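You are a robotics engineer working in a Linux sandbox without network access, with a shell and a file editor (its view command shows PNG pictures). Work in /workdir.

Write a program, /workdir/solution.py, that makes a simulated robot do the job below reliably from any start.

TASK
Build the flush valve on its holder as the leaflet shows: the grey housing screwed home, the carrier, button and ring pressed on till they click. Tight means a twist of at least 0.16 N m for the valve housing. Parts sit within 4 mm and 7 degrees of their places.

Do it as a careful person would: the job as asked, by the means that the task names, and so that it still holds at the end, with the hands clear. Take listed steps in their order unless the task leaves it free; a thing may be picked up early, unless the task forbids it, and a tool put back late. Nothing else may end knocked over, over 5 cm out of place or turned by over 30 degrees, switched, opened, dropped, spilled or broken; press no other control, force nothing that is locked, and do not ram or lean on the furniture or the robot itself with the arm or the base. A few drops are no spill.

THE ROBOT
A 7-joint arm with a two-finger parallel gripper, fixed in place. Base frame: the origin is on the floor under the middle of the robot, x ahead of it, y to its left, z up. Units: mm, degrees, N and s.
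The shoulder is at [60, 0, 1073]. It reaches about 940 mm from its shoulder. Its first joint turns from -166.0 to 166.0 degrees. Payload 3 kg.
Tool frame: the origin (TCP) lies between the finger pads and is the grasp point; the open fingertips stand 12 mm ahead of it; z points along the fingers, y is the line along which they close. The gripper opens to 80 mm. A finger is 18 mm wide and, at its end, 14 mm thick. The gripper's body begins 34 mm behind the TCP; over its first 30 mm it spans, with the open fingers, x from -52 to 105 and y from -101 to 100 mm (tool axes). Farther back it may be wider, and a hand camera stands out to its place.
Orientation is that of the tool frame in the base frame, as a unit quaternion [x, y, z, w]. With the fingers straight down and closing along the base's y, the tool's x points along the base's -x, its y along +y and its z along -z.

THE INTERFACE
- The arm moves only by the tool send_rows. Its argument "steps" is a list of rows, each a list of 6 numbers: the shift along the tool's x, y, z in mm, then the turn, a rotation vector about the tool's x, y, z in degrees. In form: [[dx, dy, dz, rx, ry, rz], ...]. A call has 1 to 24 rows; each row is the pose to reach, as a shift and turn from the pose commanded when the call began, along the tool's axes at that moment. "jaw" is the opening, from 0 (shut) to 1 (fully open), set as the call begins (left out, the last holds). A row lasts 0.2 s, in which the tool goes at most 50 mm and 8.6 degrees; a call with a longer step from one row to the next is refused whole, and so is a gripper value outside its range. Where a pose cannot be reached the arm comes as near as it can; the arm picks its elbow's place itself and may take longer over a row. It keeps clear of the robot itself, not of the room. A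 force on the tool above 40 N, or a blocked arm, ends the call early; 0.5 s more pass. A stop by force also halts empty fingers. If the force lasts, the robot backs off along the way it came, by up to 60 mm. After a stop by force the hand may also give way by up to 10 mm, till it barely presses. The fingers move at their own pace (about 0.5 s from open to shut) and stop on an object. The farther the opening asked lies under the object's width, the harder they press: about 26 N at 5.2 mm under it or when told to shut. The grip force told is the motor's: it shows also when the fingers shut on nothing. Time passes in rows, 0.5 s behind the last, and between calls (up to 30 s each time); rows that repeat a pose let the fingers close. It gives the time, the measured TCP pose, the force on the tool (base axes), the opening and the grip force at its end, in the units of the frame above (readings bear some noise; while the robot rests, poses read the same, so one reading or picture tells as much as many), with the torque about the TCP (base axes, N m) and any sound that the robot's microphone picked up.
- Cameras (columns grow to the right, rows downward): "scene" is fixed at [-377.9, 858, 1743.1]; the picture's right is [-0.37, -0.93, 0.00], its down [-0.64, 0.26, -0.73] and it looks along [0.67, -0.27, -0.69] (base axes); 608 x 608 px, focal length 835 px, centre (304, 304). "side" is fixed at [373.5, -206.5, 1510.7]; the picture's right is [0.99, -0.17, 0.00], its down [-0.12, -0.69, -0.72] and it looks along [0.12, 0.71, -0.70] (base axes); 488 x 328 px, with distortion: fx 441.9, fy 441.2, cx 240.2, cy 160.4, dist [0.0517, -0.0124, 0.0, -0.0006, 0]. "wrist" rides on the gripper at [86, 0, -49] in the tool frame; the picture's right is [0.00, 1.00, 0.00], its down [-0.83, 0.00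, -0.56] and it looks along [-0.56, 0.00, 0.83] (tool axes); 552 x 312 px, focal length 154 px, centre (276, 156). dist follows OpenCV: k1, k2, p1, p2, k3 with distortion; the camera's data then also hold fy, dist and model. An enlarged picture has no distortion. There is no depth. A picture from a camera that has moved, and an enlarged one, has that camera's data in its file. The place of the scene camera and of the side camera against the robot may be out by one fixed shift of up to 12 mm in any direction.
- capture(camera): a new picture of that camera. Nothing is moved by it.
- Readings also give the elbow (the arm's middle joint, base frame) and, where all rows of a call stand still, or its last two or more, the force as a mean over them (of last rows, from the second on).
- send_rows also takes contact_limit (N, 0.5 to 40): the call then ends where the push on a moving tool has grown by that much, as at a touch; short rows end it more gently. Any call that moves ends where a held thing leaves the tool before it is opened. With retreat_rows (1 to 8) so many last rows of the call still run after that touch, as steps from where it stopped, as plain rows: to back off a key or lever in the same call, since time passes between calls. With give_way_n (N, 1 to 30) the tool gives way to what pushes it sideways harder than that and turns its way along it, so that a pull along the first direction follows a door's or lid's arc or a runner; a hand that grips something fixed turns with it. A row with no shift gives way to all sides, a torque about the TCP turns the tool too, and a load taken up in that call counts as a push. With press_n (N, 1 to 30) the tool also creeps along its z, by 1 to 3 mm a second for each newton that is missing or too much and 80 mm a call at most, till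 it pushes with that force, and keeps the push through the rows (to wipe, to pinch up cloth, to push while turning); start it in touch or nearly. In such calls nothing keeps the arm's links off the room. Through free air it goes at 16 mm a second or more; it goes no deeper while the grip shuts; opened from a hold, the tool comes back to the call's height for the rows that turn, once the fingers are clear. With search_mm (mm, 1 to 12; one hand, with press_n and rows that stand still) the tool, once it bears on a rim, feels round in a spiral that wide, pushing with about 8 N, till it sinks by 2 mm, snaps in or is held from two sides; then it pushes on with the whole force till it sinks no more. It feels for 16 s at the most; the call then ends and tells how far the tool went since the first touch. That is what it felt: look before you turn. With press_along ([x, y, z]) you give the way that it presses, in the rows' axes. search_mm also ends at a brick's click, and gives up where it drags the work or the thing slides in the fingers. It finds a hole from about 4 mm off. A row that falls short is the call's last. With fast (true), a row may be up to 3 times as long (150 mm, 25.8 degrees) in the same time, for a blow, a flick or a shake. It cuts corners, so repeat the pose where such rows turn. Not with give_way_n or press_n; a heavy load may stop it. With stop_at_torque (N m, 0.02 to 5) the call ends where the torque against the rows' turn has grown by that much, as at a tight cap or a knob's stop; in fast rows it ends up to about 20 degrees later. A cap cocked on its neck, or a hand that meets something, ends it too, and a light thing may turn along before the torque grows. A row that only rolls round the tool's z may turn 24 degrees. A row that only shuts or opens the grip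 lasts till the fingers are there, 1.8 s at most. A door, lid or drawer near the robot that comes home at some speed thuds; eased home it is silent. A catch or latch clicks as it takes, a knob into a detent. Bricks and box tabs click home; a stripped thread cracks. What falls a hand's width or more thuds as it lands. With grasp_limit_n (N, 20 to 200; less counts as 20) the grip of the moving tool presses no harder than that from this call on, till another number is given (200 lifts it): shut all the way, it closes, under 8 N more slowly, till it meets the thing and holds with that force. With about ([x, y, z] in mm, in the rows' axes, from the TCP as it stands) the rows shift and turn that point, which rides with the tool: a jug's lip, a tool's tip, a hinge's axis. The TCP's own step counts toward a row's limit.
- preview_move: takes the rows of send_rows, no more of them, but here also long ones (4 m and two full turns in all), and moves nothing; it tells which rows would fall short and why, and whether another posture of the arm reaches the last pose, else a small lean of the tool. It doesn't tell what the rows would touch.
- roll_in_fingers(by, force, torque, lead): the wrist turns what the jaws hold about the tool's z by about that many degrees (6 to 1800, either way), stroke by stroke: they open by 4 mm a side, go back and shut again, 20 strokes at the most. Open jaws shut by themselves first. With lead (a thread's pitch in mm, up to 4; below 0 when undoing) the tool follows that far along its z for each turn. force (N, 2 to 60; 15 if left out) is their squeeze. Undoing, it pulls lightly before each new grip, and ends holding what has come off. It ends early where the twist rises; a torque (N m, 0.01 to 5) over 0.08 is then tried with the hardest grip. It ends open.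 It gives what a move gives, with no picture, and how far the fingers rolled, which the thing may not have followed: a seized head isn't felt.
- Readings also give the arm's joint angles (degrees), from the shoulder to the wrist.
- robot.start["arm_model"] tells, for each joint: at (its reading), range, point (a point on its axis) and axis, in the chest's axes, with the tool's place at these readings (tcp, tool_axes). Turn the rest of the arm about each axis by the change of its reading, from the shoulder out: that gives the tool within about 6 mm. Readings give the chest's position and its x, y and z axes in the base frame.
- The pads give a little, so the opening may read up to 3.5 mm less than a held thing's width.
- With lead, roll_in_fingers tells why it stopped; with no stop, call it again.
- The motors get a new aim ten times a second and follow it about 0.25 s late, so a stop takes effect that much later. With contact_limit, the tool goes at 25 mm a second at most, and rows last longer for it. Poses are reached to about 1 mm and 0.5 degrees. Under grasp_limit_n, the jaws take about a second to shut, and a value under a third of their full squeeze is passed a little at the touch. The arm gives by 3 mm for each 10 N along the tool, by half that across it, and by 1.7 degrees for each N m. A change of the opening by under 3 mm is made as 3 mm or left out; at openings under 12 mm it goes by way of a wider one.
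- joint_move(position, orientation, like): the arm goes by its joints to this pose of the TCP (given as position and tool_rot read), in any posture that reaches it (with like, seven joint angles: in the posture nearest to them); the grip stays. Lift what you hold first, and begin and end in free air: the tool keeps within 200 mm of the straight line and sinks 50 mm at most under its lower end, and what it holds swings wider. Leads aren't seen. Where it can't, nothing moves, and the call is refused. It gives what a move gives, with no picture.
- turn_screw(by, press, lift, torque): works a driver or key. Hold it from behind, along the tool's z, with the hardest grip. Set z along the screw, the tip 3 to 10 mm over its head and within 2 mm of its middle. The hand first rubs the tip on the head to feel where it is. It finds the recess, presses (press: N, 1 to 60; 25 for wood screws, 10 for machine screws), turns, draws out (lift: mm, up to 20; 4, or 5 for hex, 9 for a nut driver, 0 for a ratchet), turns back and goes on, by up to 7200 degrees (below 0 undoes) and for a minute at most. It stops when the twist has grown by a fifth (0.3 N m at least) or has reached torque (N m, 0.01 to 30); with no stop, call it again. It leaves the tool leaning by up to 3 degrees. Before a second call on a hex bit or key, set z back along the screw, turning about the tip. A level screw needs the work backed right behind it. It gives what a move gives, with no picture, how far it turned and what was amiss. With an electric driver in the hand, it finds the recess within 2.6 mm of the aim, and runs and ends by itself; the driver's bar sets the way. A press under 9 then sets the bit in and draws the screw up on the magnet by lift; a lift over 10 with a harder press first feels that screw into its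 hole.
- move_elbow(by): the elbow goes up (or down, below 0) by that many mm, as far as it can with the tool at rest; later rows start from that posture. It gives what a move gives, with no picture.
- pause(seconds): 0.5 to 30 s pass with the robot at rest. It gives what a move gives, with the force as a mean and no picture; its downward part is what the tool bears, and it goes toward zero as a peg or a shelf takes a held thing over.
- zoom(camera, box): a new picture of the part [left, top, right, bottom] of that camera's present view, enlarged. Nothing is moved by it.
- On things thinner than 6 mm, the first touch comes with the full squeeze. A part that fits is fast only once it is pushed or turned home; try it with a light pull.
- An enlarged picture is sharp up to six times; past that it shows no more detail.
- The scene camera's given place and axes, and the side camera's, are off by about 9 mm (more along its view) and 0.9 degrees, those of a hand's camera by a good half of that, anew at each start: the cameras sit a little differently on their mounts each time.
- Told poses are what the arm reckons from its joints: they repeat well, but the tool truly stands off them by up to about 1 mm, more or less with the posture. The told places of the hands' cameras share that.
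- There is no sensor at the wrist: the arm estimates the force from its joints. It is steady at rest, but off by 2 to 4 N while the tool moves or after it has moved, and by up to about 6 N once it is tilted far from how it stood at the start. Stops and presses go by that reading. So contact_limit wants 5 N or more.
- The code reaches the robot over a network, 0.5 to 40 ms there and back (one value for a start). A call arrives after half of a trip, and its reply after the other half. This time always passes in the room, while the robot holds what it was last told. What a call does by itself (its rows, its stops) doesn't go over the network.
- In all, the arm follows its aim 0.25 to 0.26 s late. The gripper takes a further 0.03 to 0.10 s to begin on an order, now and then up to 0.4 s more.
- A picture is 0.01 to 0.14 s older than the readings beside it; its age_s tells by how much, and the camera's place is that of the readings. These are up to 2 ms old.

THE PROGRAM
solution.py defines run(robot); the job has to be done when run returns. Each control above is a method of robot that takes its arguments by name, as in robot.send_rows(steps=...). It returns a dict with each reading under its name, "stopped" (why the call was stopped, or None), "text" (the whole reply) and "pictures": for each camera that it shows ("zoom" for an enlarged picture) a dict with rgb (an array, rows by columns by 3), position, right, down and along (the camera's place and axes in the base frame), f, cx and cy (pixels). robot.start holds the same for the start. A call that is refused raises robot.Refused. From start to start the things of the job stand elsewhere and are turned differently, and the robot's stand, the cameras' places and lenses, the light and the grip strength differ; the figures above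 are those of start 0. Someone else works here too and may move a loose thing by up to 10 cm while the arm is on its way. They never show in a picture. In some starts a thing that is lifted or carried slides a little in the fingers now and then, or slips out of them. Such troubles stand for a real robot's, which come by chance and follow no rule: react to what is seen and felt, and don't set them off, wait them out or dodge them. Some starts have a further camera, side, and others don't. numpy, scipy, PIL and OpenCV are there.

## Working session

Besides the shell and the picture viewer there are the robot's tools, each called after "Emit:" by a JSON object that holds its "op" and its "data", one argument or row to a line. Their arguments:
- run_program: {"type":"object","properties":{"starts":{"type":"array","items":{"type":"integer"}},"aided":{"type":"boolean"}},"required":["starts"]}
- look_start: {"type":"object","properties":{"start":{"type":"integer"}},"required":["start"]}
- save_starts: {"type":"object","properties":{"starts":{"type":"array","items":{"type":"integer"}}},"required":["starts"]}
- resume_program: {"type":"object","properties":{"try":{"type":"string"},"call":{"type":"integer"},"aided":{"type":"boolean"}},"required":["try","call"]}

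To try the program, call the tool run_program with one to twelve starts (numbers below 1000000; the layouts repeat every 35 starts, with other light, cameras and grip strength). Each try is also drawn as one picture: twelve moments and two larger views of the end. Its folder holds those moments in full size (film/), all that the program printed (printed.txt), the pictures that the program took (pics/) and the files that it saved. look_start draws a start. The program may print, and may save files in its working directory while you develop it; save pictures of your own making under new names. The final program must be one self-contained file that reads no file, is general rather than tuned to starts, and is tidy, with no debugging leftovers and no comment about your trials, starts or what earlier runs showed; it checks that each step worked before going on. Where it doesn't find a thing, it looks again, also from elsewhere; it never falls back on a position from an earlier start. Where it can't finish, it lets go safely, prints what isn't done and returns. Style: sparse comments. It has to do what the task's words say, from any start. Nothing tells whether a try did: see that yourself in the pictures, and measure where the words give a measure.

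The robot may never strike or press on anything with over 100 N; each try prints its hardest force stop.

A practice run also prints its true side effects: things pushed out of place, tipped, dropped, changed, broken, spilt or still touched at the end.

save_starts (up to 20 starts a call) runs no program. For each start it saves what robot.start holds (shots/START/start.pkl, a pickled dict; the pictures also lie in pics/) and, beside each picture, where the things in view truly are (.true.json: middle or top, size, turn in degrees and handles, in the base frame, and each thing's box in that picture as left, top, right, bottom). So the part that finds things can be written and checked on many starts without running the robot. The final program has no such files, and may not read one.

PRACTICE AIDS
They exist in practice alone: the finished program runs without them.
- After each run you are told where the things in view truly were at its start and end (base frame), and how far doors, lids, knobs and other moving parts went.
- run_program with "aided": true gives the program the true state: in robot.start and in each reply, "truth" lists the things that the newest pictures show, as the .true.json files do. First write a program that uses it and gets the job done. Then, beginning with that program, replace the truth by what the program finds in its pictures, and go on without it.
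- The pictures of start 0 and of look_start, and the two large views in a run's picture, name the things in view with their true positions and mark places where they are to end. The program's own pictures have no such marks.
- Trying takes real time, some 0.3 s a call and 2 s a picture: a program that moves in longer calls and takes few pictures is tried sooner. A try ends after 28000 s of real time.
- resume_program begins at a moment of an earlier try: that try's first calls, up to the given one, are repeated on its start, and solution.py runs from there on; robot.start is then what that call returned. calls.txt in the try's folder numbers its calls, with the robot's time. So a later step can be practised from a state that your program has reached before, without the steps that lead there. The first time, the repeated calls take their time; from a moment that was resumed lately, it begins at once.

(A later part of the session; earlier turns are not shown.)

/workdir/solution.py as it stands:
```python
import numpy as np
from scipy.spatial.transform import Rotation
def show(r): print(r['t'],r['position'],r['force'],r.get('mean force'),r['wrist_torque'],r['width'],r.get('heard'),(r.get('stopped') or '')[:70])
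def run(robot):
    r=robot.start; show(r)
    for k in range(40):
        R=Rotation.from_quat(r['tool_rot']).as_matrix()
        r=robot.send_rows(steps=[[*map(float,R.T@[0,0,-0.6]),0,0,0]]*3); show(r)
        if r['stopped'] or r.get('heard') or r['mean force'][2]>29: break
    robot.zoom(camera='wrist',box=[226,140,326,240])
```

```bash
cd /workdir; cat src/f_look.py; cat dbg.py dbg_job.py dbg_drop.py ed.py; ls runs | tail -30
```

```text
# ---------------------------------------------------------------- knowing the table

# Views of the base: the camera's heading against facing the robot, the hand's tilt, the base's place in the tool frame.
HIGH_VIEWS = [(0, 0, (0, 0, 160)), (-85, 0, (60, 0, 160)), (85, 0, (-10, 0, 160)), (160, 0, (50, 30, 160))]
CLOSE_VIEWS = [(160, 35, (20, 0, 90)), (85, 0, (20, 0, 75)), (60, 40, (0, 0, 90)), (0, 0, (0, 0, 75)), (-75, 40, (0, 0, 90))]
# Views of a loose part: the hand's tilt, and the part's place along the tool's x.
NEAR_VIEWS = [(0, 10), (0, -50), (25, 0), (50, 0)]
# Further overviews: degrees aside, distance from the shoulder, the camera's heading against facing the robot.
VANTAGES = [(-28, 560, 25), (28, 560, -25), (-55, 500, 25), (55, 500, -25), (0, 380, 0), (-20, 700, 60), (20, 700, -60)]
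PLAINEST_FIRST = ['blue', 'green', 'seal', 'housing', 'pipe', 'carrier', 'ring', 'button']
ORDER = ['seal', 'pipe', 'blue', 'housing', 'green', 'carrier', 'button', 'ring']


def up_to(yaw, reach=180, step=15):
    """Headings round yaw, each with a small cost for straying from it."""
    return [(abs(d) / 10, yaw + d) for d in np.arange(-reach, reach + 1, step)]


class Lookout:
    """Finds the holder, the leaflet and the parts, and learns how the camera sits on the hand."""

    def __init__(self, arm):
        self.arm, self.room = arm, arm.room
        self.sights = []
        self.colour = self.outline = self.board = None

    def toward(self, point):
        return bearing(point - self.arm.chain.shoulder)

    def out_at(self, toward, radius):
        return flat(self.arm.chain.shoulder) + radius * heading(toward) + self.room.table * UP

    def overview(self, toward, radius=470, turned=0):
        tcp = self.out_at(toward, radius) + 370 * UP
        self.arm.go([(cost, [(tcp, hand(yaw))]) for cost, yaw in up_to(toward + 180 + turned, 30)], 80)
        return self.arm.panorama()

    def places(self, step, margin):
        points = grid(self.arm.chain.shoulder, 1000, step, self.room.table).reshape(-1, 3)
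        points = points[np.linalg.norm(points - self.arm.chain.shoulder, axis=1) < 1020]
        points = points[inset(self.outline, points) > margin]
        if self.board is not None:
            points = points[cKDTree(self.board[:, :2]).query(points[:, :2], distance_upper_bound=12)[0] > 12]
        return points

    def explore(self):
        scene = self.arm.robot.start['pictures']['scene']
        eye, along = vec(*scene['position']), vec(*scene['along'])
        aim = self.toward(eye + along * (self.room.table - eye[2]) / along[2])
        for aside in (0, 25, -25, 60, -60):
            views = [self.overview(aim + aside)]
            base = self.find_holder(views[0], aim + aside)
            if base is not None and self.calibrate(base, HIGH_VIEWS):
                break
        else:
            raise DeadEnd('the holder was not found')
        toward = self.toward(self.room.built['base'].foot)
        views += [self.overview(toward + aside) for aside in (-24, 24)]
        self.map_furniture(Survey(views, self.room.table, self.colour), toward)
        self.find_parts(views)
        self.search_table(self.room.built['base'].foot)
        self.calibrate(self.room.built['base'], CLOSE_VIEWS)

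    def missing(self):
        return [name for name in ORDER if name not in self.room.loose and name not in self.room.built]

    def search_table(self, point):
        """Looks from one place after another, round the point, till no part is missing."""
        room, tried = self.room, []
        radius = np.clip(np.linalg.norm(flat(point - self.arm.chain.shoulder)) - 70, 400, 640)
        try:
            for aside, radius, turned in [(0, radius, 0), *VANTAGES]:
                if not self.missing():
                    break
                room.unexplored = TALLEST
                try:
                    survey = self.survey([self.overview(self.toward(point) + aside, radius, turned)])
                except NoWay:
                    continue
                for name in sorted(self.missing(), key=PLAINEST_FIRST.index):
                    room.unexplored = max(2 * SHAPES[other].extent for other in self.missing())
                    clues = (clue for clue in survey.clues(name, self.free_places(name), self.outline, point)
                             if all(other != name or np.linalg.norm(clue - old) > 14 for other, old in tried))
                    for clue in islice(clues, 4):
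                        tried.append((name, clue))
                        if self.locate(name, clue):
                            survey.cover(room.loose[name].skin)
                            break
        finally:
            room.unexplored = 0.0

    def locate(self, name, point):
        """Looks closely at a point from three sides; puts the part into the room if it lies there."""
        arm, room, extent = self.arm, self.room, SHAPES[name].extent
        views, yaws, reach = [], [], 13 + extent / 3
        for _ in range(3):
            options = []
            for yaw, lift, (tilt, ahead) in product(range(0, 360, 20), range(0, 241, 40), NEAR_VIEWS):
                apart = min([angle(heading(yaw), heading(other)) for other in yaws] + [90])
                tcp = point + lift * UP - hand(yaw, tilt) @ vec(ahead, 0, 60 + extent)
                if apart > 35:
                    hidden = any(body.hides(point[None], tcp + hand(yaw, tilt) @ EYE)[0] for body in room.built.values())
                    cost = (90 - apart) / 3 + lift / 8 + (tilt - ahead) / 10 + 30 * hidden
                    options.append((cost, [(tcp, hand(yaw, tilt))], yaw))
            with suppress(NoWay):
                yaws.append(arm.go(options)[2])
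                arm.rest()
                views.append(arm.close_up(Body(name, point), extent + reach - SHAPES[name].radius, -extent, extent))
        if len(views) < 2:
            return False
        score, body = any_pose(views, name, point, room.bodies(), room.table, self.colour)
        if score > 0.58:
            room.loose[name] = body
        return score > 0.58

    def forget_moved(self, survey, names):
        """Takes out of the room those parts whose places the views show bare."""
        for body in [body for body in self.room.loose.values() if body.name in names]:
            paint, others = body.placed(body.shape.paint), self.room.bodies(body.name)
            signs = [survey.amount(sign_of(body.name), paint, [k]) > 0.2 or search(view, body, 4, others)[1] > 0.45
                     for k, view in enumerate(survey.views)
                     if view.shows(paint, others).mean() > 0.9 and np.linalg.norm(body.middle - view.eye) < 600]
            if signs and not any(signs):
                del self.room.loose[body.name]

    def check_around(self):
        """Makes sure that the tall parts in view stand where they stood."""
        tall = [name for name in ('pipe', 'housing', 'blue') if name in self.room.loose]
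        if tall:
            self.forget_moved(Survey([self.arm.view(self.arm.capture())], self.room.table, self.colour), tall)
        for name in tall:
            if name not in self.room.loose:
                raise Mishap(f'the {LABELS[name]} is not where it was')

    def find_holder(self, view, toward):
        centre = self.out_at(toward, 620)
        self.colour = np.median(lookup(view.log, view.project(grid(centre, 150, 8, centre[2]).reshape(-1, 3))), 0)
        survey = Survey([view], self.room.table, self.colour)
        self.map_furniture(survey, toward)
        found = survey.find('base', self.places(5, 50) + BLOCK[2] * UP)
        return found[0][1] if found and found[0][0] > 0.5 else None

    def map_furniture(self, survey, toward):
        """The table's outline, the leaflet and, once the base is known, the block under it."""
        centre = self.out_at(toward, 620)
        self.outline = survey.table_outline(centre)
        edge, yaw, score = survey.leaflet(self.out_at(toward, 750), toward)
        self.room.fixed, self.board = [], None
        if score > 0.6:
            height = np.hypot(*LEAFLET[1:])
            along, up = rectangle(LEAFLET[0] + 10, height + 6, 12)
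            self.board = leaflet_points(edge, yaw, along, up + height / 2)
            self.room.fixed.append(self.board)
            survey.cover(self.board)
        if 'base' in self.room.built:
            base = self.room.built['base']
            yaw = survey.block_yaw(base)
            for length, width, depth in ((*BLOCK[:2], 0), (*BLOCK[:2], 10), (BLOCK[0] + 44, 24, 12)):
                x, y = rectangle(length, width, 10)
                self.room.fixed.append(base.foot + np.outer(x, heading(yaw)) + np.outer(y, heading(yaw + 90)) - depth * UP)

    def calibrate(self, base, poses):
        """Looks at the base from several sides; solves for its place and the camera's mount together."""
        first = not self.sights
        for turned, tilt, at in poses:
            options = [(cost + abs(tilt - t) / 2, [(base.at(24) + lift * UP - hand(yaw, t) @ vec(*at), hand(yaw, t))])
                       for cost, yaw in up_to(self.toward(base.foot) + 180 + turned, 60)
                       for t in {tilt, tilt / 2} for lift in (0, 30, 60)]
            with suppress(NoWay):
                self.arm.go([(cost + option[0][0][2] / 8, option) for cost, option in options], 80)
                self.arm.rest()
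                view = self.arm.close_up(base, 28 if first else 6)
                seen, merit = search(view, base, 30 if first else 5, self.room.loose.values(), step=1.2)
                if merit > 0.4:
                    self.sights.append((view, slide([view], seen, self.room.loose.values())[0]))
        if len(self.sights) < 3:
            self.sights = []
            return False
        views = [view for view, _ in self.sights]
        if first:
            base = self.agree(base)
        x, share = adjust([(view, 0, self.room.loose.values()) for view in views], lambda x: [base.shifted(x)],
                          [20, 20, 20 if len(views) > 4 else 2], [8, 8, 8, 1, 1, 1])
        self.room.built['base'] = base.shifted(x)
        self.room.table = self.room.built['base'].foot[2] - BLOCK[2]
        for name, body in self.room.loose.items():
            self.room.loose[name] = body.shifted(x[2] * UP)
        return share > 0.6

    def agree(self, base):
        """A first mount and base that put the base where each view alone found it."""
        marks = hoops([(36, 8), (2, 70)], 40)
        spread = vec(30, 30, 2, 8, 8, 8, 1, 1, 1)

        def misses(x):
            return np.concatenate([x / spread] + [
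                (view.project(base.shifted(x[:3]).placed(marks), x[3:]) - view.project(seen.placed(marks))).ravel()
                * 200 / view.f for view, seen in self.sights])

        x = least_squares(misses, np.zeros(9), loss='soft_l1').x
        self.arm.mount[:] = x[3:]
        return base.shifted(x[:3])

    def survey(self, views):
        """A survey of the views, with the known things that are still there left out of it."""
        survey = Survey(views, self.room.table, self.colour)
        self.forget_moved(survey, ORDER)
        for points in [body.skin for body in self.room.bodies()] + [self.board] * (self.board is not None):
            survey.cover(points)
        return survey

    def free_places(self, name):
        places = self.places(2.5 if name in CHROME else 5, 5)
        for other in self.room.bodies():
            places = places[np.linalg.norm((places - other.middle)[:, :2], axis=1) > other.shape.radius + 8]
        return places

    def find_parts(self, views):
        """Puts into the room the parts that the views show as they were laid out: upright, the housing lying."""
        survey = self.survey(views)
        for name in PLAINEST_FIRST:
            axes = [heading(h) for h in range(0, 360, 15)] if name == 'housing' else [UP]
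            score, body = (survey.find(name, self.free_places(name), axes) + [(0, None)])[0]
            if score > (0.33 if name == 'button' else 0.48):
                if name == 'housing':
                    body = right_way_round(min(views, key=lambda v: np.linalg.norm(v.eye - body.middle)), body)
                self.room.loose[name] = body
                survey.cover(body.skin)


import pickle, time, traceback, sys
np.set_printoptions(precision=2,suppress=True,linewidth=200)
SAVE=[]; LOG=open('log.txt','w'); T0=time.time(); STATE={}
def log(*a): print(f"[{STATE.get('t',0):.0f}s {time.time()-T0:.0f}r #{STATE.get('n',0)}]",*a,file=LOG,flush=True)
def keep(tag,v,**kw):
    SAVE.append(dict(tag=tag,rgb=v.rgb,f=v.f,cx=v.centre[0]+.5,cy=v.centre[1]+.5,tcp=v.tcp,axes=v.axes,width=v.width,mount=v.mount.copy(),**kw)); return v
def dump(): pickle.dump(SAVE,open('views.pkl','wb'))
class Spy:
    def __init__(s,r): s.r=r; s.start=r.start; s.Refused=r.Refused
    def __getattr__(s,k):
        f=getattr(s.r,k)
        def g(**kw):
            try: r=f(**kw)
            except Exception as e: log('REFUSED',k,str(e)[:200]); raise
            STATE['n']=STATE.get('n',0)+1; STATE['t']=r.get('t',STATE.get('t',0))
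            if 'truth' in r: STATE['truth']=r['truth']
            if 'position' in r and k not in('zoom','capture'):
                STATE['r']=r
                ex={a:b for a,b in r.items() if a.startswith('out of reach') or a=='heard'}
                if r.get('stopped') or ex: log('   !',k,r['position'],r['joint angles'],(r.get('stopped') or '')[:130],str(ex)[:200])
            return r
        return g
_cu=Arm.close_up
def close_up(self,body,margin,low=0.0,high=None): return keep(body.name+':'+sys._getframe(1).f_code.co_name,_cu(self,body,margin,low,high),foot=body.foot,axis=body.axis,q=self.q,n=STATE.get('n'))
Arm.close_up=close_up
_pa=Arm.panorama
def panorama(self): return keep('pano',_pa(self))
Arm.panorama=panorama


NAMES={'valve seal':'seal','overflow pipe':'pipe','large float':'blue','small float':'green','valve housing':'housing','button carrier':'carrier','half flush button':'button','full flush ring':'ring'}
import builtins
def print(*a,**k):
    if 'file' in k: return builtins.print(*a,**k)
    log('PRINT',*a); builtins.print(*a)
def wrap(cls,name,show):
    f=getattr(cls,name)
    def g(self,*a,**k):
        r=f(self,*a,**k); log(name,*show(self,r,*a,**k)); return r
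    setattr(cls,name,g)
_fit=fit
def fit(*a,**k):
    r=_fit(*a,**k); STATE['share']=round(r[1],2); return r
_slide=slide
def slide(*a,**k):
    r=_slide(*a,**k); STATE['share']=round(r[1],2); return r
wrap(Lookout,'explore',lambda s,r:('mount',s.arm.mount,'base',s.room.built['base'].foot,{n:b.middle[:2].round().tolist() for n,b in s.room.loose.items()}))
wrap(Lookout,'search_table',lambda s,r,*a:(s.missing(),{n:(b.middle.round().tolist(),b.axis.round(1).tolist()) for n,b in s.room.loose.items() if abs(b.axis[2])<.999 or b.axis[2]<0}))
wrap(Lookout,'locate',lambda s,r,n,p:(n,p,r,STATE.get('pose')))
_ap=any_pose
def any_pose(*a):
    r=_ap(*a); STATE['pose']=(len(a[0]),round(float(r[0]),2),r[1].middle,r[1].axis); return r
_shut=Arm.shut
def shut(self,*a,**k):
    f=self.force; _shut(self,*a,**k)
    if np.abs(np.r_[f,self.force]).max()>8: log('shut force',f,self.force)
Arm.shut=shut
wrap(Job,'sight',lambda s,r,b,reach:(b.name,r.middle,'moved',r.middle-b.middle,STATE['share']))
wrap(Job,'grasp',lambda s,r,n:(n,'direct',r,'w',s.arm.width,'ff',s.arm.squeeze,'tilt %.0f'%angle(s.arm.axes[:,2],-UP),s.arm.q))
wrap(Job,'check_load',lambda s,r:(s.arm.load.name,s.arm.load.foot,s.arm.load.axis*57.3,STATE['share'],'w',s.arm.width))
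wrap(Job,'aim',lambda s,r,n:(n,r-s.level(0),STATE['share']))
wrap(Job,'inspect',lambda s,r,n,*a:(n,r,STATE['share'],s.room.built[n].foot-s.level(0) if r is not None else ''))
wrap(Job,'press',lambda s,r,*a:(a,round(r,2),s.arm.clicks))
wrap(Job,'housing_height',lambda s,r:(round(r,2),STATE['share']))
wrap(Job,'set_down',lambda s,r:(s.arm.tcp,))
_lower=Job.lower; _nudge=Arm.nudge; TRACE=[]
def nudge(self,shift):
    r=_nudge(self,shift); TRACE.append('%.1f:%.0f'%(self.held.foot[2] if self.load else self.tcp[2]-12,self.force[2])); return r
Arm.nudge=nudge
def lower(self,*a,**k):
    TRACE.clear(); p=self.arm.tcp
    try: return _lower(self,*a,**k)
    finally: log('lower',' '.join(TRACE),'drift',(self.arm.tcp-p)[:2],'F',self.arm.force)
Job.lower=lower
_run=run
def run(robot):
    try: _run(Spy(robot))
    except Exception: log(traceback.format_exc()); builtins.print(traceback.format_exc()[-600:])
    dump()
_build=Job.build
def build(self):
    try: _build(self)
    except Exception: log(traceback.format_exc()); raise
Job.build=build

import zlib
_follow=Arm.follow; DROP={}
def follow(self,poses,**o):
    if 'rng' not in DROP:
        rng=DROP['rng']=np.random.default_rng(zlib.crc32(self.robot.start['pictures']['wrist']['rgb'].tobytes()))
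        DROP['todo']={str(n):rng.uniform(70,330) for n in rng.choice(ORDER,NDROP,replace=False)}; log('drops planned',DROP['todo'])
    if self.load is not None and self.load.name in DROP['todo'] and not o:
        n=self.load.name; p=self.tcp
        for i,(q,_) in enumerate(poses):
            DROP['todo'][n]-=np.linalg.norm(q-p); p=q
            if DROP['todo'][n]<0:
                del DROP['todo'][n]
                if i: _follow(self,poses[:i])
                log('INDUCED DROP',n,self.tcp); builtins.print('induced drop',n)
                rows=[[*self.axes.T@(q-self.tcp),*Rotation.from_matrix(self.axes.T@r).as_rotvec(degrees=True)] for q,r in poses[i:i+2]]
                self.robot.send_rows(steps=[[float(x) for x in r] for r in rows],jaw=min(1.0,(self.width+12)/80))
                self.send([[0]*6]*4,jaw=0.0)
                raise Mishap('induced drop did not show')
    return _follow(self,poses,**o)
Arm.follow=follow
def edit(p,*pairs):
    s=open(p).read()
    for a,b in pairs:
        if isinstance(a,tuple):
            i=s.index(a[0]); j=s.index(a[1],i); s=s[:i]+b+s[j:]
        else:
            assert a in s,a
            s=s.replace(a,b)
    open(p,'w').write(s)
046_start188
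046_start189
047_start191
047_start192
047_start193
047_start194
047_start195
047_start196
047_start199
047_start200
048_start300
048_start301
048_start302
048_start303
048_start31
048_start32
048_start33
048_start34
049_start303
050_start303
051_start303
052_start303
053_start303
054_start303
055_start303
056_start303
057_start303
058_start303
059_start303
060_start303
```

```bash
cd /workdir; cp final_v3.py solution.py; for r in 047_start191 047_start192 047_start194 047_start199; do echo == $r; grep -E "lower|press|inspect|snap|force" runs/$r/log.txt | cut -c1-330 | tail -22; done
```

```text
== 047_start191
[353s 275r #299] lower 830.8:2 829.3:3 827.9:3 826.0:3 824.7:3 824.1:7 824.1:8 824.0:12 823.7:14 823.5:16 823.3:20 823.2:23 820.9:23 819.8:23 818.5:23 817.5:23 816.1:23 813.9:23 812.9:23 811.0:23 810.4:24 808.7:23 806.7:24 805.2:24 804.0:24 802.3:23 801.1:23 799.4:23 798.0:23 796.6:23 795.7:24 794.5:24 792.4:24 791.0:24 789.4:23
[359s 278r #304] inspect seal 0.03890190339984656 0.99 [ 0.32  0.33 24.  ]
[386s 305r #323] lower 794.2:2 793.0:2 791.6:3 790.3:5 790.3:8 790.3:12 790.3:14 790.0:18 790.0:19 790.0:22 789.9:26 789.9:28 789.8:32 790.0:13 drift [-0.1  0.3] F [-1.12  0.01 13.4 ]
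[388s 306r #324] press ('seal', np.float64(0.03890190339984656), 29) -0.23 0
[439s 355r #372] lower 795.6:2 794.5:2 793.0:3 791.6:4 791.5:6 791.5:9 791.4:10 791.4:15 791.4:17 791.4:21 791.4:23 791.5:10 drift [0.3 0.8] F [-1.8  -0.41 10.21]
[445s 359r #377] inspect pipe -0.2193714134837137 1.0 [-0.    0.09 32.  ]
[496s 403r #421] lower 873.8:3 871.9:3 871.0:3 868.7:3 867.8:3 drift [0.3 0.3] F [-0.81  1.55  3.16]
[502s 406r #426] inspect blue -0.3251504369716258 0.95 [ 0.43 -0.7  36.  ]
[595s 480r #501] lower 848.8:4 847.2:4 845.7:4 844.9:4 842.8:4 841.2:3 839.8:4 838.3:3 837.0:4 834.7:4 833.7:3 832.3:3 830.9:3 828.7:3 827.6:3 826.8:3 824.3:3 823.3:3 821.6:2 820.4:2 818.9:3 817.4:3 815.8:4 814.4:4 812.7:3 811.5:3 809.9:3 808.5:3 806.4:2 805.1:2 803.7:3 802.2:2 800.4:2 799.3:2 797.8:2 795.8:2 794.8:2 793.5:3 dri
[608s 507r #513] lower 791.3:3 790.3:3 788.8:2 787.5:2 785.6:2 784.2:3 782.7:3 781.5:4 780.3:5 780.2:10 780.1:7 drift [ 0.1 -0.5] F [-1.62  2.32  6.95]
[625s 516r #523] inspect housing 6.304322890116964 0.96 [-1.3   0.26 12.  ]
[894s 674r #713] lower 887.4:3 886.0:3 884.5:3 883.0:2 880.8:2 drift [-0.4  0.2] F [-0.02  0.88  2.33]
[900s 677r #718] inspect green 0.24573929388532179 0.98 [  0.39  -0.29 112.  ]
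[952s 737r #768]    ! send_rows [368.2, 509.5, 960.0] [58.5, 15.3, 0.2, 115.6, 0.5, 48.9, 73.5]  {'heard': 'snap'}
[954s 739r #769] lower 943.5:2 942.0:2 939.7:3 938.8:3 937.3:3 936.1:3 934.6:5 934.2:6 933.2:7 932.7:8 929.8:7 929.5:9 929.2:9 928.9:11 928.4:13 928.1:16 927.6:19 927.3:20 923.2:17 923.4:10 drift [0.1 0.1] F [ 1.58 -0.26  9.63]
[959s 743r #774] inspect carrier 0.18156033333207233 0.97 [ -0.08  -0.34 166.  ]
[1014s 793r #823]    ! send_rows [367.5, 510.6, 962.8] [56.3, 15.3, 2.6, 115.2, 0.1, 49.6, 74.0]  {'heard': 'snap'}
[1015s 796r #824] lower 960.8:2 959.5:2 957.3:3 956.2:3 954.2:3 953.2:2 952.1:3 950.0:3 949.2:2 948.9:6 948.8:8 948.7:11 948.6:13 948.5:15 948.3:18 947.7:19 947.4:9 drift [0.  0.3] F [ 0.07 -0.58  9.17]
[1020s 800r #829] inspect button 0.40999518898308907 0.98 [  0.14  -0.21 189.  ]
[1151s 925r #936]    ! send_rows [366.8, 510.2, 964.3] [51.2, 15.0, 8.1, 115.7, -2.9, 49.0, -164.1]  {'heard': 'snap'}
[1152s 928r #937] lower 966.5:2 965.4:3 963.8:2 962.4:2 961.1:2 958.7:2 957.6:2 956.5:2 954.1:3 953.2:3 952.1:2 949.8:2 949.7:4 949.6:6 949.5:9 949.5:11 949.4:15 949.2:16 949.1:18 948.5:20 948.5:12 drift [0.1 1.1] F [-0.09 -0.4  11.61]
[1158s 933r #942] inspect ring 1.277845830776755 0.98 [ -0.03   0.06 189.  ]
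== 047_start192
[184s 154r #166] inspect seal -0.20264081246784826 0.99 [ 0.17  0.8  24.  ]
[209s 179r #184] lower 793.9:-0 792.0:2 791.1:2 790.6:5 790.3:9 790.2:12 790.1:16 790.2:19 790.2:21 790.2:25 790.1:27 790.1:32 790.3:9 drift [0.6 0.4] F [-0.01  0.36  8.97]
[212s 180r #185] press ('seal', np.float64(-0.20264081246784826), 29) -0.16 0
[259s 216r #231] lower 795.8:2 794.2:0 792.7:1 791.1:1 790.6:3 790.6:6 790.7:10 790.7:12 790.7:16 790.7:19 790.6:22 790.8:8 drift [-0.1  0.4] F [-2.49 -2.06  8.26]
[266s 220r #236] inspect pipe -0.6078714236329006 1.0 [ 0.34 -0.01 32.  ]
[312s 256r #275] lower 873.2:1 871.7:0 870.3:-0 869.0:1 867.4:2 drift [0.1 0.3] F [0.19 1.68 1.93]
[318s 260r #280] inspect blue -0.6437604879514538 0.93 [-0.33 -0.58 36.  ]
[414s 325r #358] lower 848.7:1 847.5:1 846.0:2 844.3:1 843.1:1 841.6:-1 840.1:-0 838.3:1 836.9:0 835.5:0 834.3:0 832.5:-0 830.9:1 829.4:2 828.2:1 826.4:1 824.9:1 823.6:3 822.4:1 820.8:1 818.8:0 817.6:0 816.1:-0 814.5:1 812.9:3 811.1:2 809.9:3 808.2:2 807.2:1 805.7:2 803.6:2 802.7:2 800.6:2 799.5:1 797.9:-1 796.6:0 795.4:1 793.3:
[432s 341r #374] lower 792.4:1 790.2:1 788.9:2 787.5:2 786.2:1 784.5:1 783.1:1 781.6:0 780.4:2 777.9:1 776.9:2 775.0:1 775.0:6 775.0:9 775.0:9 drift [ 0.2 -0.4] F [-0.28  1.55  8.62]
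[447s 348r #383] inspect housing 5.708333040177195 0.98 [-1.16  0.45 12.  ]
[778s 560r #623] lower 888.3:-1 886.6:0 885.2:2 884.1:2 881.5:3 drift [-0.5  0.4] F [1.45 0.85 2.52]
[783s 563r #628] inspect green 0.09366461513229751 0.98 [  0.2   -0.32 112.  ]
[834s 616r #675]    ! send_rows [368.6, 438.9, 960.7] [59.7, 6.4, -4.9, 128.2, 1.0, 45.4, 69.2]  {'heard': 'snap'}
[835s 618r #676] lower 942.6:1 941.6:2 939.2:2 938.1:1 937.0:2 935.4:4 935.1:5 934.1:6 933.5:9 930.6:6 930.1:8 929.8:10 929.4:11 928.5:14 928.4:15 928.0:16 923.9:14 924.1:7 drift [-0.5  0.2] F [1.04 0.97 6.54]
[840s 624r #681] inspect carrier -0.15003842266844458 0.98 [  0.2    0.07 166.  ]
[980s 732r #779] lower 747.8:1 746.9:2 745.9:1 744.6:2 743.5:3 742.7:4 741.6:2 740.9:2 740.9:4 740.9:6 740.9:9 740.9:6 drift [0.1 0.2] F [1.08 0.18 5.61]
[1028s 779r #824]    ! send_rows [368.2, 439.6, 962.6] [67.4, 6.4, -12.7, 127.9, 3.0, 45.8, 68.0]  {'heard': 'snap'}
[1029s 782r #825] lower 960.8:-0 959.2:-2 957.2:0 956.1:-0 954.6:1 953.4:2 952.0:1 950.5:2 949.5:3 949.4:5 949.3:8 949.2:10 949.1:12 948.0:17 948.3:6 drift [0.5 0.5] F [-0.28 -1.23  6.25]
[1034s 786r #830] inspect button 0.08784844504975808 0.89 [  0.25   0.04 189.  ]
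[1092s 842r #883]    ! send_rows [368.6, 439.6, 963.9] [41.9, 6.1, 13.1, 128.3, -1.9, 45.2, 71.4]  {'heard': 'snap'}
[1093s 845r #884] lower 967.4:1 965.9:2 964.6:0 963.2:1 961.6:1 959.6:2 958.5:1 957.0:2 955.0:2 954.0:3 951.9:2 950.8:1 949.8:1 948.9:6 948.8:7 948.7:12 948.9:13 948.7:16 948.6:17 947.6:19 947.5:8 drift [0.  0.6] F [ 1.58 -0.26  8.42]
[1098s 848r #889] inspect ring 1.0247896227340334 0.98 [ -0.34   0.4  189.  ]
== 047_start194
[143s 133r #128] lower 747.6:-2 746.7:-1 745.5:-0 744.9:-1 743.6:-1 742.6:-1 741.7:-1 741.2:-0 741.2:1 741.2:3 741.2:1 drift [ 0.3 -0.2] F [ 0.31 -0.38  1.43]
[294s 240r #265] lower 831.7:-0 830.0:-0 828.8:-0 827.1:1 825.4:1 824.7:2 824.0:5 823.7:8 823.6:11 823.5:13 821.0:15 820.1:13 818.8:13 817.1:13 815.3:13 814.1:13 812.7:13 810.9:14 810.3:14 808.4:14 806.6:14 805.5:14 803.2:13 801.9:13 800.7:13 799.2:13 797.9:13 796.3:13 795.1:13 792.9:13 791.7:13 790.0:13 788.3:12 786.7:11 785.6:
[300s 242r #270] inspect seal 0.6439439006052226 0.89 [-0.18  0.18 24.  ]
[326s 270r #289] lower 795.1:-1 793.6:-1 792.4:-2 790.9:-0 790.9:4 790.7:8 790.6:11 790.6:13 790.7:17 790.7:20 790.6:24 790.6:27 790.6:31 790.8:8 drift [ 0.4 -0.1] F [-0.18 -2.53  7.92]
[328s 271r #290] press ('seal', np.float64(0.6439439006052226), 29) -0.35 0
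[380s 315r #339] lower 796.4:0 795.2:0 793.8:-0 791.7:-0 791.7:2 791.6:7 791.6:9 791.7:12 791.7:14 791.7:18 791.6:20 791.8:8 drift [0.2 0. ] F [-1.13  0.84  7.58]
[386s 319r #344] inspect pipe 0.1269164283144164 1.0 [-0.14 -0.63 32.  ]
[475s 389r #422] lower 873.3:-2 871.5:-2 870.3:-2 869.0:-1 867.2:-1 drift [0.2 0. ] F [ 1.83  1.6  -1.1 ]
[482s 393r #427] inspect blue 0.2413975642521109 0.98 [ 0.43  0.07 36.  ]
[623s 496r #574] inspect housing None 0.49 
[694s 557r #671] inspect housing None 0.54 
== 047_start199
[444s 338r #373] lower 830.7:-1 829.2:0 827.7:-0 826.1:0 824.8:-0 824.4:2 824.2:4 823.2:6 823.2:9 822.9:12 822.5:14 820.9:13 819.7:14 817.8:13 816.1:12 814.9:13 813.2:13 811.8:12 810.4:12 809.1:13 807.4:13 805.8:14 803.9:13 802.6:14 800.9:15 799.5:15 798.3:14 796.8:14 795.3:13 793.9:13 792.2:13 790.1:12 789.3:13 787.6:14 786.4:1
[450s 341r #378] inspect seal -0.050345892820587324 0.98 [ 0.16  0.46 24.  ]
[476s 372r #397] lower 793.8:-0 791.9:-1 791.0:-1 790.7:3 790.6:6 790.5:8 790.4:12 790.4:15 790.4:19 790.4:21 790.3:24 790.3:28 790.3:30 790.4:13 drift [0.  0.3] F [-3.17 -3.52 12.71]
[479s 374r #398] press ('seal', np.float64(-0.050345892820587324), 29) -0.3 0
[531s 412r #448] lower 796.9:-1 795.3:-1 793.9:-0 791.9:0 791.1:1 791.1:5 791.1:6 791.0:10 791.0:12 790.9:16 790.9:18 790.8:20 790.9:10 drift [0.8 0.7] F [-1.76 -0.22 10.06]
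[537s 416r #453] inspect pipe -0.23745691241515487 1.0 [-0.02 -0.22 32.  ]
[584s 460r #495] lower 872.8:1 871.4:1 869.9:1 868.4:1 866.7:0 drift [ 0.1 -0.1] F [ 0.72 -0.12  0.21]
[589s 463r #500] inspect blue -0.5859108255775709 0.94 [ 0.24 -0.2  36.  ]
[682s 582r #578] lower 849.5:-3 848.3:-2 845.8:-1 844.9:-1 843.3:-2 841.9:-1 840.1:-2 838.9:-2 836.9:-2 836.0:-2 834.2:-2 832.7:-2 831.4:-2 829.8:-2 828.3:-1 826.8:-1 825.2:-2 823.7:-2 822.1:-2 821.0:-2 818.8:-3 817.8:-2 816.2:-3 814.7:-2 813.2:-2 812.1:-2 809.9:-1 808.7:-2 807.0:-2 805.6:-2 804.0:-3 802.5:-3 801.1:-2 800.0:-2 7
[700s 620r #595] lower 794.0:-2 792.4:-1 790.8:-2 789.3:-2 788.3:-1 786.7:-1 785.0:-1 783.6:-1 781.8:0 781.3:2 779.0:2 776.4:-1 775.3:-1 774.1:-1 774.1:3 774.1:3 drift [ 0.9 -1.1] F [-3.28 -1.66  3.25]
[716s 627r #604] inspect housing 5.7708948804762485 0.96 [-1.24  0.8  12.  ]
[993s 792r #814] lower 889.2:-0 887.5:-1 886.5:0 884.7:-0 883.2:-0 drift [ 0.  -0.3] F [ 0.74  0.12 -0.17]
[998s 795r #819] inspect green -0.12507076164013142 1.0 [  0.49   0.02 112.  ]
[1050s 851r #869]    ! send_rows [474.5, 403.6, 960.8] [56.6, 13.0, -12.8, 119.4, 4.1, 47.8, -3.3]  {'heard': 'snap'}
[1051s 853r #870] lower 943.2:-0 942.0:-1 940.5:-1 939.0:-1 937.4:0 936.2:0 935.2:2 934.0:4 933.6:5 932.6:7 929.9:3 929.7:6 929.3:8 928.9:10 928.3:11 928.0:13 928.0:15 923.7:12 923.8:4 drift [0.5 0.8] F [0.89 0.97 4.34]
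[1056s 856r #875] inspect carrier -0.05414725025445932 0.93 [  0.29   0.46 166.  ]
[1110s 914r #926]    ! send_rows [475.7, 403.9, 962.9] [46.1, 12.9, -2.0, 118.7, 0.9, 48.8, 13.5]  {'heard': 'snap'}
[1111s 916r #927] lower 960.8:-1 959.7:-1 958.2:-0 956.8:-0 954.9:-1 953.7:-2 952.3:-1 950.8:-1 950.0:0 949.9:3 949.6:7 949.5:8 949.4:10 949.3:14 949.2:16 948.4:18 948.4:8 drift [1.  0.7] F [0.11 0.29 7.8 ]
[1116s 921r #932] inspect button 0.1330783565904312 0.98 [  0.43   0.4  189.  ]
[1173s 1000r #986]    ! send_rows [475.5, 404.1, 963.6] [42.2, 12.4, 2.2, 119.3, -1.2, 47.7, 0.2]  {'heard': 'snap'}
[1174s 1003r #987] lower 968.2:-1 966.8:-2 965.1:-0 963.8:-0 962.5:1 960.3:1 959.2:-0 957.7:-0 956.5:-0 954.2:-1 953.3:-2 951.0:-1 950.0:-1 949.6:0 949.5:3 949.1:6 949.0:8 949.3:12 949.2:14 949.1:16 947.9:19 947.6:8 drift [-0.1  0.4] F [-1.25  1.49  7.61]
[1179s 1007r #992] inspect ring 0.992921147156153 0.97 [  0.12   0.14 189.  ]
```

```bash
cd /workdir; grep -l "out of reach" runs/*/printed.txt; grep -h -i "hardest" runs/0[34]*/printed.txt | head -3; ls runs/048_start31; cat runs/048_start31/printed.txt; grep -E "PRINT|sight|locate" runs/*_start127/log.txt | cut -c1-200 | head -40
```

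```text
runs/003_start0/printed.txt
runs/047_start193/printed.txt
runs/048_start31/printed.txt
stops so far: 2, the hardest at 59 N
stops so far: 1, the hardest at 59 N
calls.txt
film
film.png
pics
printed.txt
solution.py
seal: it is not where it was
seal: it is out of reach
seal: it is out of reach
seal: it is out of reach
seal: it is out of reach
seal: it is out of reach
seal: it is out of reach
seal: it is out of reach
seal: it is out of reach
the seal could not be fitted. Not done: seal, overflow pipe, large float, housing, small float, carrier, button, ring
runs/040_start127/log.txt:[108s 98r #95] PRINT button: it is not where it was
runs/040_start127/log.txt:[123s 115r #112] locate button [780.45 577.47 748.33] False None
runs/040_start127/log.txt:[154s 161r #131] locate button [563.   447.25 747.68] False (3, 0.3, array([564.96, 452.65, 748.6 ]), array([-0.61,  0.79, -0.07]))
runs/040_start127/log.txt:[200s 203r #150] locate button [447.   563.25 747.68] False (3, 0.21, array([446.6 , 562.96, 752.2 ]), array([-0.68, -0.69, -0.23]))
runs/040_start127/log.txt:[244s 243r #169] locate button [595.   499.25 747.68] False (3, 0.11, array([587.38, 491.87, 749.7 ]), array([ 0.69, -0.72, -0.12]))
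runs/040_start127/log.txt:[296s 292r #199] locate button [519.   423.25 747.68] False (3, 0.11, array([525.63, 434.04, 752.96]), array([-0.43,  0.9 ,  0.04]))
runs/040_start127/log.txt:[344s 334r #217] locate button [655.   223.25 747.68] False (3, 0.24, array([636.77, 217.45, 751.21]), array([ 0.2 , -0.97, -0.16]))
runs/040_start127/log.txt:[390s 372r #237] locate button [347.   671.25 747.68] False (3, 0.19, array([343.17, 674.83, 751.52]), array([ 0.59, -0.75, -0.3 ]))
runs/040_start127/log.txt:[429s 413r #254] locate button [423.   527.25 747.68] False (3, 0.07, array([434.  , 518.31, 750.56]), array([0.7 , 0.71, 0.02]))
runs/040_start127/log.txt:[486s 464r #285] locate button [499.   595.25 747.68] False (3, 0.12, array([513.61, 587.  , 752.05]), array([-0.63, -0.67, -0.38]))
runs/040_start127/log.txt:[537s 508r #306] locate button [527.   463.25 747.68] False (3, 0.03, array([522.07, 475.88, 751.44]), array([ 0.31, -0.72, -0.61]))
runs/040_start127/log.txt:[580s 543r #324] locate button [483.   543.25 747.68] False (3, 0.04, array([469.05, 555.74, 753.83]), array([-0.61,  0.65,  0.46]))
runs/040_start127/log.txt:[620s 568r #345] locate button [779.   563.25 747.68] False (3, 0.04, array([469.05, 555.74, 753.83]), array([-0.61,  0.65,  0.46]))
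runs/040_start127/log.txt:[647s 608r #363] locate button [467.   463.25 747.68] False (3, 0.08, array([480.83, 473.26, 749.6 ]), array([ 0.66,  0.74, -0.11]))
runs/040_start127/log.txt:[697s 655r #383] locate button [723.   355.25 747.68] False (3, 0.0, array([704.28, 372.43, 752.4 ]), array([ 0.73, -0.48, -0.48]))
runs/040_start127/log.txt:[764s 711r #419] locate button [487.   439.25 747.68] False (3, 0.15, array([495.7 , 424.79, 750.39]), array([-0.66, -0.69,  0.3 ]))
runs/040_start127/log.txt:[813s 753r #440] locate button [583.   327.25 747.68] False (3, 0.31, array([594.36, 312.97, 753.53]), array([0.99, 0.02, 0.14]))
runs/040_start127/log.txt:[848s 776r #458] locate button [767.   571.25 747.68] False (3, 0.31, array([594.36, 312.97, 753.53]), array([0.99, 0.02, 0.14]))
runs/040_start127/log.txt:[876s 817r #477] locate button [563.   491.25 747.68] False (3, 0.11, array([574.8 , 487.47, 752.13]), array([-0.69,  0.69, -0.2 ]))
runs/040_start127/log.txt:[936s 865r #508] locate button [651.   307.25 747.68] False (3, 0.22, array([636.54, 317.01, 755.37]), array([-0.49, -0.84,  0.24]))
runs/040_start127/log.txt:[978s 902r #527] locate button [651.   263.25 747.68] False (3, 0.32, array([636.43, 268.63, 753.3 ]), array([-1.  , -0.03, -0.06]))
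runs/040_start127/log.txt:[1021s 949r #547] locate button [263.   639.25 747.68] False (3, 0.23, array([247.6 , 638.86, 752.77]), array([ 0.72,  0.21, -0.67]))
runs/040_start127/log.txt:[1078s 1002r #577] locate button [563.   519.25 747.68] False (3, 0.17, array([565.41, 519.41, 752.39]), array([-0.61, -0.61, -0.5 ]))
runs/040_start127/log.txt:[1107s 1023r #587] locate button [780.37 577.37 748.33] False (3, 0.17, array([565.41, 519.41, 752.39]), array([-0.61, -0.61, -0.5 ]))
runs/040_start127/log.txt:[1140s 1063r #607] locate button [447.   563.25 747.68] False (3, 0.25, array([448.79, 563.09, 750.92]), array([ 0.63, -0.68, -0.38]))
runs/040_start127/log.txt:[1186s 1106r #625] locate button [559.   447.25 747.68] False (3, 0.26, array([566.08, 453.78, 749.84]), array([-0.78,  0.62, -0.08]))
runs/040_start127/log.txt:[1234s 1149r #645] locate button [519.   423.25 747.68] False (3, 0.13, array([500.7 , 421.26, 752.49]), array([-0.6 , -0.61,  0.53]))
runs/040_start127/log.txt:[1293s 1201r #677] locate button [595.   499.25 747.68] False (3, 0.13, array([585.03, 494.97, 752.  ]), array([-0.55,  0.82, -0.18]))
runs/040_start127/log.txt:[1339s 1246r #697] locate button [423.   527.25 747.68] False (3, 0.09, array([434.29, 517.45, 751.92]), array([0.73, 0.68, 0.06]))
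runs/040_start127/log.txt:[1386s 1293r #716] locate button [495.   603.25 747.68] False (3, 0.1, array([511.16, 588.43, 752.93]), array([-0.65, -0.65, -0.39]))
runs/040_start127/log.txt:[1434s 1337r #734] locate button [347.   671.25 747.68] False (3, 0.12, array([344.22, 682.42, 753.43]), array([ 0.85, -0.03, -0.52]))
runs/040_start127/log.txt:[1484s 1390r #761] locate button [475.   455.25 747.68] False (3, 0.1, array([493.2 , 466.19, 752.89]), array([0.63, 0.63, 0.45]))
runs/040_start127/log.txt:[1537s 1434r #782] locate button [487.   547.25 747.68] False (3, 0.03, array([469.49, 556.41, 753.55]), array([-0.58,  0.67,  0.45]))
runs/040_start127/log.txt:[1595s 1486r #815] locate button [655.   223.25 747.68] False (3, 0.24, array([649.11, 239.56, 752.1 ]), array([ 0.85,  0.11, -0.51]))
runs/040_start127/log.txt:[1642s 1528r #834] locate button [311.   527.25 747.68] False (3, 0.0, array([295.41, 538.46, 751.85]), array([ 0.66, -0.39, -0.64]))
runs/040_start127/log.txt:[1683s 1571r #852] locate button [435.   551.25 747.68] False (3, 0.16, array([452.58, 568.  , 753.51]), array([-0.62,  0.62,  0.47]))
runs/040_start127/log.txt:[1746s 1626r #886] locate button [487.   435.25 747.68] False (3, 0.0, array([473.83, 419.95, 751.95]), array([ 0.29,  0.86, -0.42]))
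runs/040_start127/log.txt:[1798s 1673r #907] locate button [515.   555.25 747.68] False (3, 0.12, array([531.83, 546.03, 751.92]), array([-0.59, -0.69,  0.42]))
runs/040_start127/log.txt:[1864s 1739r #950] locate button [267.   643.25 747.68] False (3, 0.2, array([248.78, 637.89, 752.39]), array([ 0.76,  0.05, -0.65]))
runs/040_start127/log.txt:[1922s 1784r #972] locate button [651.   311.25 747.68] False (3, 0.33, array([637.31, 293.67, 752.13]), array([ 0.86, -0.  , -0.51]))
```

```bash
cd /workdir; cat t25.py; cat t24.py | head -60; cat dev.py | head -40; sed -n 1,110p src/b_vision.py
```

```text
from t11 import *
from multiprocessing import Pool
def mkjob(n):
    s,chain,room0=setup(n); r=pickle.load(open(f'v/room{n}.pkl','rb'))
    class R: start=dict(s,stopped=None); Refused=Exception
    job=Job(R); job.room.__dict__.update({k:v for k,v in room0.__dict__.items() if k!='chain'})
    job.lookout.outline,job.lookout.board=r['outline'],r['board']; return job
def one(n):
    job=mkjob(n); room=job.room; out=[]
    for name in ('seal','button'):
        b0=room.loose.pop(name); job.arm.load=b0
        for spot in job.free_spots():
            room.loose[name]=Body(name,spot); g=job.best_grasp(name,room.cloud(name)); del room.loose[name]
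            out.append((name[0],'%d,%d,%d'%(np.linalg.norm(flat(spot-room.chain.shoulder)),np.linalg.norm((room.cloud()-spot)[:,:2],axis=1).min(),inset(job.lookout.outline,spot[None])[0]),bool(g and g[0][3])))
        room.loose[name]=b0
    return out
if __name__=='__main__':
    job=mkjob(0); room=job.room; room.fixed=[]; room.built={}
    for name in ORDER:
        res=''
        for r in range(700,840,10):
            spot=flat(room.chain.shoulder)+r*heading(50)+740*UP
            room.loose={name:Body(name,spot) if name!='housing' else Body(name,spot+29*UP-50*heading(50),heading(50))}
            g=job.best_grasp(name,room.cloud(name)); res+='D' if g and g[0][3] else 'i' if g else '-'
        print(name,res)
    for n,o in enumerate(Pool(2).map(one,range(20))): print(n,' '.join(f"{a}{r}{'' if d else '!'}" for a,r,d in o))
from t11 import *
from multiprocessing import Pool
def views_ok(room,chain,name,point,q):
    extent=SHAPES[name].extent; yaws=[]
    for _ in range(3):
        options=[]
        for yaw,lift,(tilt,ahead) in product(range(0,360,20),range(0,241,40),LOOKS):
            apart=min([angle(heading(yaw),heading(o)) for o in yaws]+[90])
            tcp=point+lift*UP-hand(yaw,tilt)@vec(ahead,0,60+extent)
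            if apart>35: options.append(((90-apart)/3+lift/8+(tilt-ahead)/10,[(tcp,hand(yaw,tilt))],yaw))
        c=room.choose(options,hand_boxes(80),room.cloud(),q)
        if c is None: break
        yaws.append(c[0][2])
    return len(yaws)
LOOKS=((0,10),(0,-50),(25,0),(50,0))
def one(n):
    s,chain,room0=setup(n); rng=np.random.default_rng(n)
    class R: start=dict(s,stopped=None); Refused=Exception
    job=Job(R); room=job.room; room.__dict__.update({k:v for k,v in room0.__dict__.items() if k!='chain'})
    out=[]; board=cKDTree(room.fixed[0][room.fixed[0][:,2]<790][:,:2])
    for name in ORDER:
        b0=room.loose[name]
        for k in range(8):
            d=rng.uniform(55,100)*heading(45*k+rng.uniform(0,45)); b=b0.shifted(d); r=np.linalg.norm(flat(b.middle-chain.shoulder))
            if board.query(b.skin[:,:2])[0].min()<5: continue
            if r<780: out.append((n,name,r,True,3)); continue
            room.loose[name]=b; room.unexplored=0.
            g=job.best_grasp(name,room.cloud(*room.loose)) is not None
            del room.loose[name]; room.unexplored=2*b.shape.extent
            out.append((n,name,r,g,views_ok(room,chain,name,b.middle,job.arm.q) if g else -1))
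        room.loose[name]=b0
    return out
if __name__=='__main__':
    res=sum(Pool(2).map(one,range(20)),[])
    print(len(res),'ungraspable',sum(not r[3] for r in res),sorted((round(r[2]),r[1]) for r in res if not r[3]))
    print('blind',[(r[0],r[1],round(r[2]),r[4]) for r in res if r[3] and r[4]<2]); print('two',sum(r[4]==2 for r in res))
import pickle, glob, json, sys
for _f in sorted(glob.glob('/workdir/src/[a-g]_*.py')): exec(compile(open(_f).read(),_f,'exec'))
from mont import mont
np.set_printoptions(precision=2,suppress=True,linewidth=160)
def draw(view, bodies, others=(), k=2):
    im=cv2.resize(view.rgb,None,fx=k,fy=k,interpolation=cv2.INTER_CUBIC)
    for b in bodies:
        _,uv,_,_=view.outline(b,[o for o in list(others)+list(bodies) if o is not b])
        for u in uv: cv2.circle(im,(int((u[0]+.5)*k),int((u[1]+.5)*k)),1,(255,0,255),-1)
    return im
def hough(views,body,rs,zs):
    out=np.zeros((len(zs),len(rs))); _,w=body.circle(1,0,120); d=np.cross(w,body.axis)
    for v in views:
        gx=cv2.Sobel(v.log,-1,1,0)/8; gy=cv2.Sobel(v.log,-1,0,1)/8
        for i,z in enumerate(zs):
            uv=v.project(body.at(z)+rs[:,None,None]*d[None]); t=unit(np.roll(uv,-1,1)-np.roll(uv,1,1)+1e-9)
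            out[i]+=np.sqrt(np.linalg.norm(lookup(gx,uv)*t[...,1:2]-lookup(gy,uv)*t[...,0:1],axis=-1)).mean(1)
    return out/len(views)
def hpeaks(h,rs,zs,n=10):
    from scipy.ndimage import maximum_filter
    m=(h==maximum_filter(h,size=(9,7))); idx=sorted(np.argwhere(m),key=lambda k:-h[tuple(k)])[:n]
    return [(round(float(rs[j]),1),round(float(zs[i]),1),round(float(h[i,j]),2)) for i,j in idx]
def load(run,mount=None):
    mount=np.zeros(6) if mount is None else mount
    out=[]
    for o in pickle.load(open(run+'/views.pkl','rb')):
        v=View(o,o['tcp'],o['axes'],o['width'],mount); v.tag=o['tag']; v.extra=o; out.append(v)
    return out
NAMES={'valve seal':'seal','overflow pipe':'pipe','large float':'blue','small float':'green','valve housing':'housing','button carrier':'carrier','half flush button':'button','full flush ring':'ring'}
def true_parts(n):
    out={}
    for k,t in pickle.load(open('/workdir/truth20.pkl','rb'))[n%35].items():
        if k in NAMES:
            nm=NAMES[k]; c=vec(*t['centre'])
            out[nm]=Body(nm,c-50*heading(t['yaw']-90),heading(t['yaw']-90)) if nm=='housing' else Body(nm,[c[0],c[1],740])
    return out
def survey_run(n): return f'/workdir/runs/01{5 if n<10 else 6}_start{n}'
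def surveys(n,mount=None):
    mount=np.zeros(6) if mount is None else mount
    o=pickle.load(open(survey_run(n)+'/views.pkl','rb')); out=[]

# ---------------------------------------------------------------- shapes

def hoops(pairs, spacing):
    """Points round the z axis on circles given as (radius, height)."""
    points = []
    for radius, height in pairs:
        phi = np.linspace(0, 2 * np.pi, max(4, int(2 * np.pi * radius / spacing)), endpoint=False)
        points.append(np.column_stack([radius * np.cos(phi), radius * np.sin(phi), np.full(len(phi), height)]))
    return np.vstack(points)


class Shape:
    """A turned part: its section in (radius, height), the rims and walls that show as edges, its paint,
    and the further rims that show from the side or from below."""

    def __init__(self, section, rims, walls, colour, paint, under=()):
        section = np.array(section, float)
        self.radius, self.height = section.max(axis=0)
        self.extent = np.hypot(self.radius, self.height / 2)
        self.rims, self.walls, self.colour, self.under = rims, walls, colour, under
        self.paint = hoops(paint, 12)
        sides = zip(section, np.roll(section, -1, 0))
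        self.skin = hoops(np.vstack([np.linspace(a, b, int(np.linalg.norm(b - a) / 12) + 1, endpoint=False)
                                     for a, b in sides]), 10)
        grid = np.zeros((int(self.height * 10) + 20, int(self.radius * 10) + 20), np.uint8)
        cv2.fillPoly(grid, [np.round(section * 10 + (0, 10)).astype(np.int32)], 1)
        self.solid = cv2.erode(grid, np.ones((5, 5), np.uint8)) > 0


class Body:
    """A shape with the place of its foot and the direction of its axis."""

    def __init__(self, name, foot, axis=UP):
        self.name, self.shape = name, SHAPES[name]
        self.foot, self.axis = np.array(foot, float), unit(np.array(axis, float))

    def at(self, height):
        return self.foot + height * self.axis

    @property
    def middle(self):
        return self.at(self.shape.height / 2)

    @property
    def top(self):
        return self.at(self.shape.height)

    @property
    def skin(self):
        return self.placed(self.shape.skin)

    @property
    def flipped(self):
        return Body(self.name, self.top, -self.axis)

    def placed(self, points):
        return self.foot + points @ np.array([*across(self.axis), self.axis])

    def shifted(self, by):
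        return Body(self.name, self.foot + by, self.axis)

    def turned(self, axis, pivot):
        """The body with that axis, turned about its point at the height pivot."""
        return Body(self.name, self.at(pivot) - pivot * axis, axis)

    def moved(self, origin, axes):
        return Body(self.name, origin + axes @ self.foot, axes @ self.axis)

    def seen_from(self, origin, axes):
        return Body(self.name, axes.T @ (self.foot - origin), axes.T @ self.axis)

    def circle(self, radius, height, n):
        a, b = across(self.axis)
        phi = np.linspace(0, 2 * np.pi, n, endpoint=False)[:, None]
        out = np.cos(phi) * a + np.sin(phi) * b
        return self.at(height) + radius * out, np.cross(self.axis, out)

    def edges(self, eye):
        """Points on the rims and on the walls' outlines, with the edges' directions."""
        points, ways = [], []
        for radius, height in [*self.shape.rims, *(self.shape.under if (eye - self.top) @ self.axis < 0 else ())]:
            p, w = self.circle(radius, height, int(np.clip(4 * radius, 24, 72)))
            points.append(p)
            ways.append(w)
        d = eye - self.foot
        d -= (d @ self.axis) * self.axis
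        for radius, low, high in self.shape.walls:
            c = radius / max(np.linalg.norm(d), 1e-6)
            if c < 0.8:
                heights = np.linspace(low, high, int(np.clip((high - low) / 2, 3, 24)))[:, None]
                for side in (-1, 1):
                    out = c * unit(d) + side * np.sqrt(1 - c * c) * np.cross(self.axis, unit(d))
                    points.append(self.foot + heights * self.axis + radius * out)
                    ways.append(np.tile(self.axis, (len(heights), 1)))
        return np.vstack(points), np.vstack(ways)

    def contains(self, points):
        d = points - self.foot
        height = d @ self.axis
        radius = np.sqrt(np.maximum((d * d).sum(-1) - height ** 2, 0))
        rows, cols = self.shape.solid.shape
        return self.shape.solid[np.clip(height * 10 + 10.5, 0, rows - 1).astype(int),
                                np.clip(radius * 10 + 0.5, 0, cols - 1).astype(int)]

    def hides(self, points, eye):
        rays = unit(eye - points)
        span = self.shape.extent
        ahead = ((self.middle - points) * rays).sum(1)
        near = np.linalg.norm(points + ahead[:, None] * rays - self.middle, axis=1) < span
```

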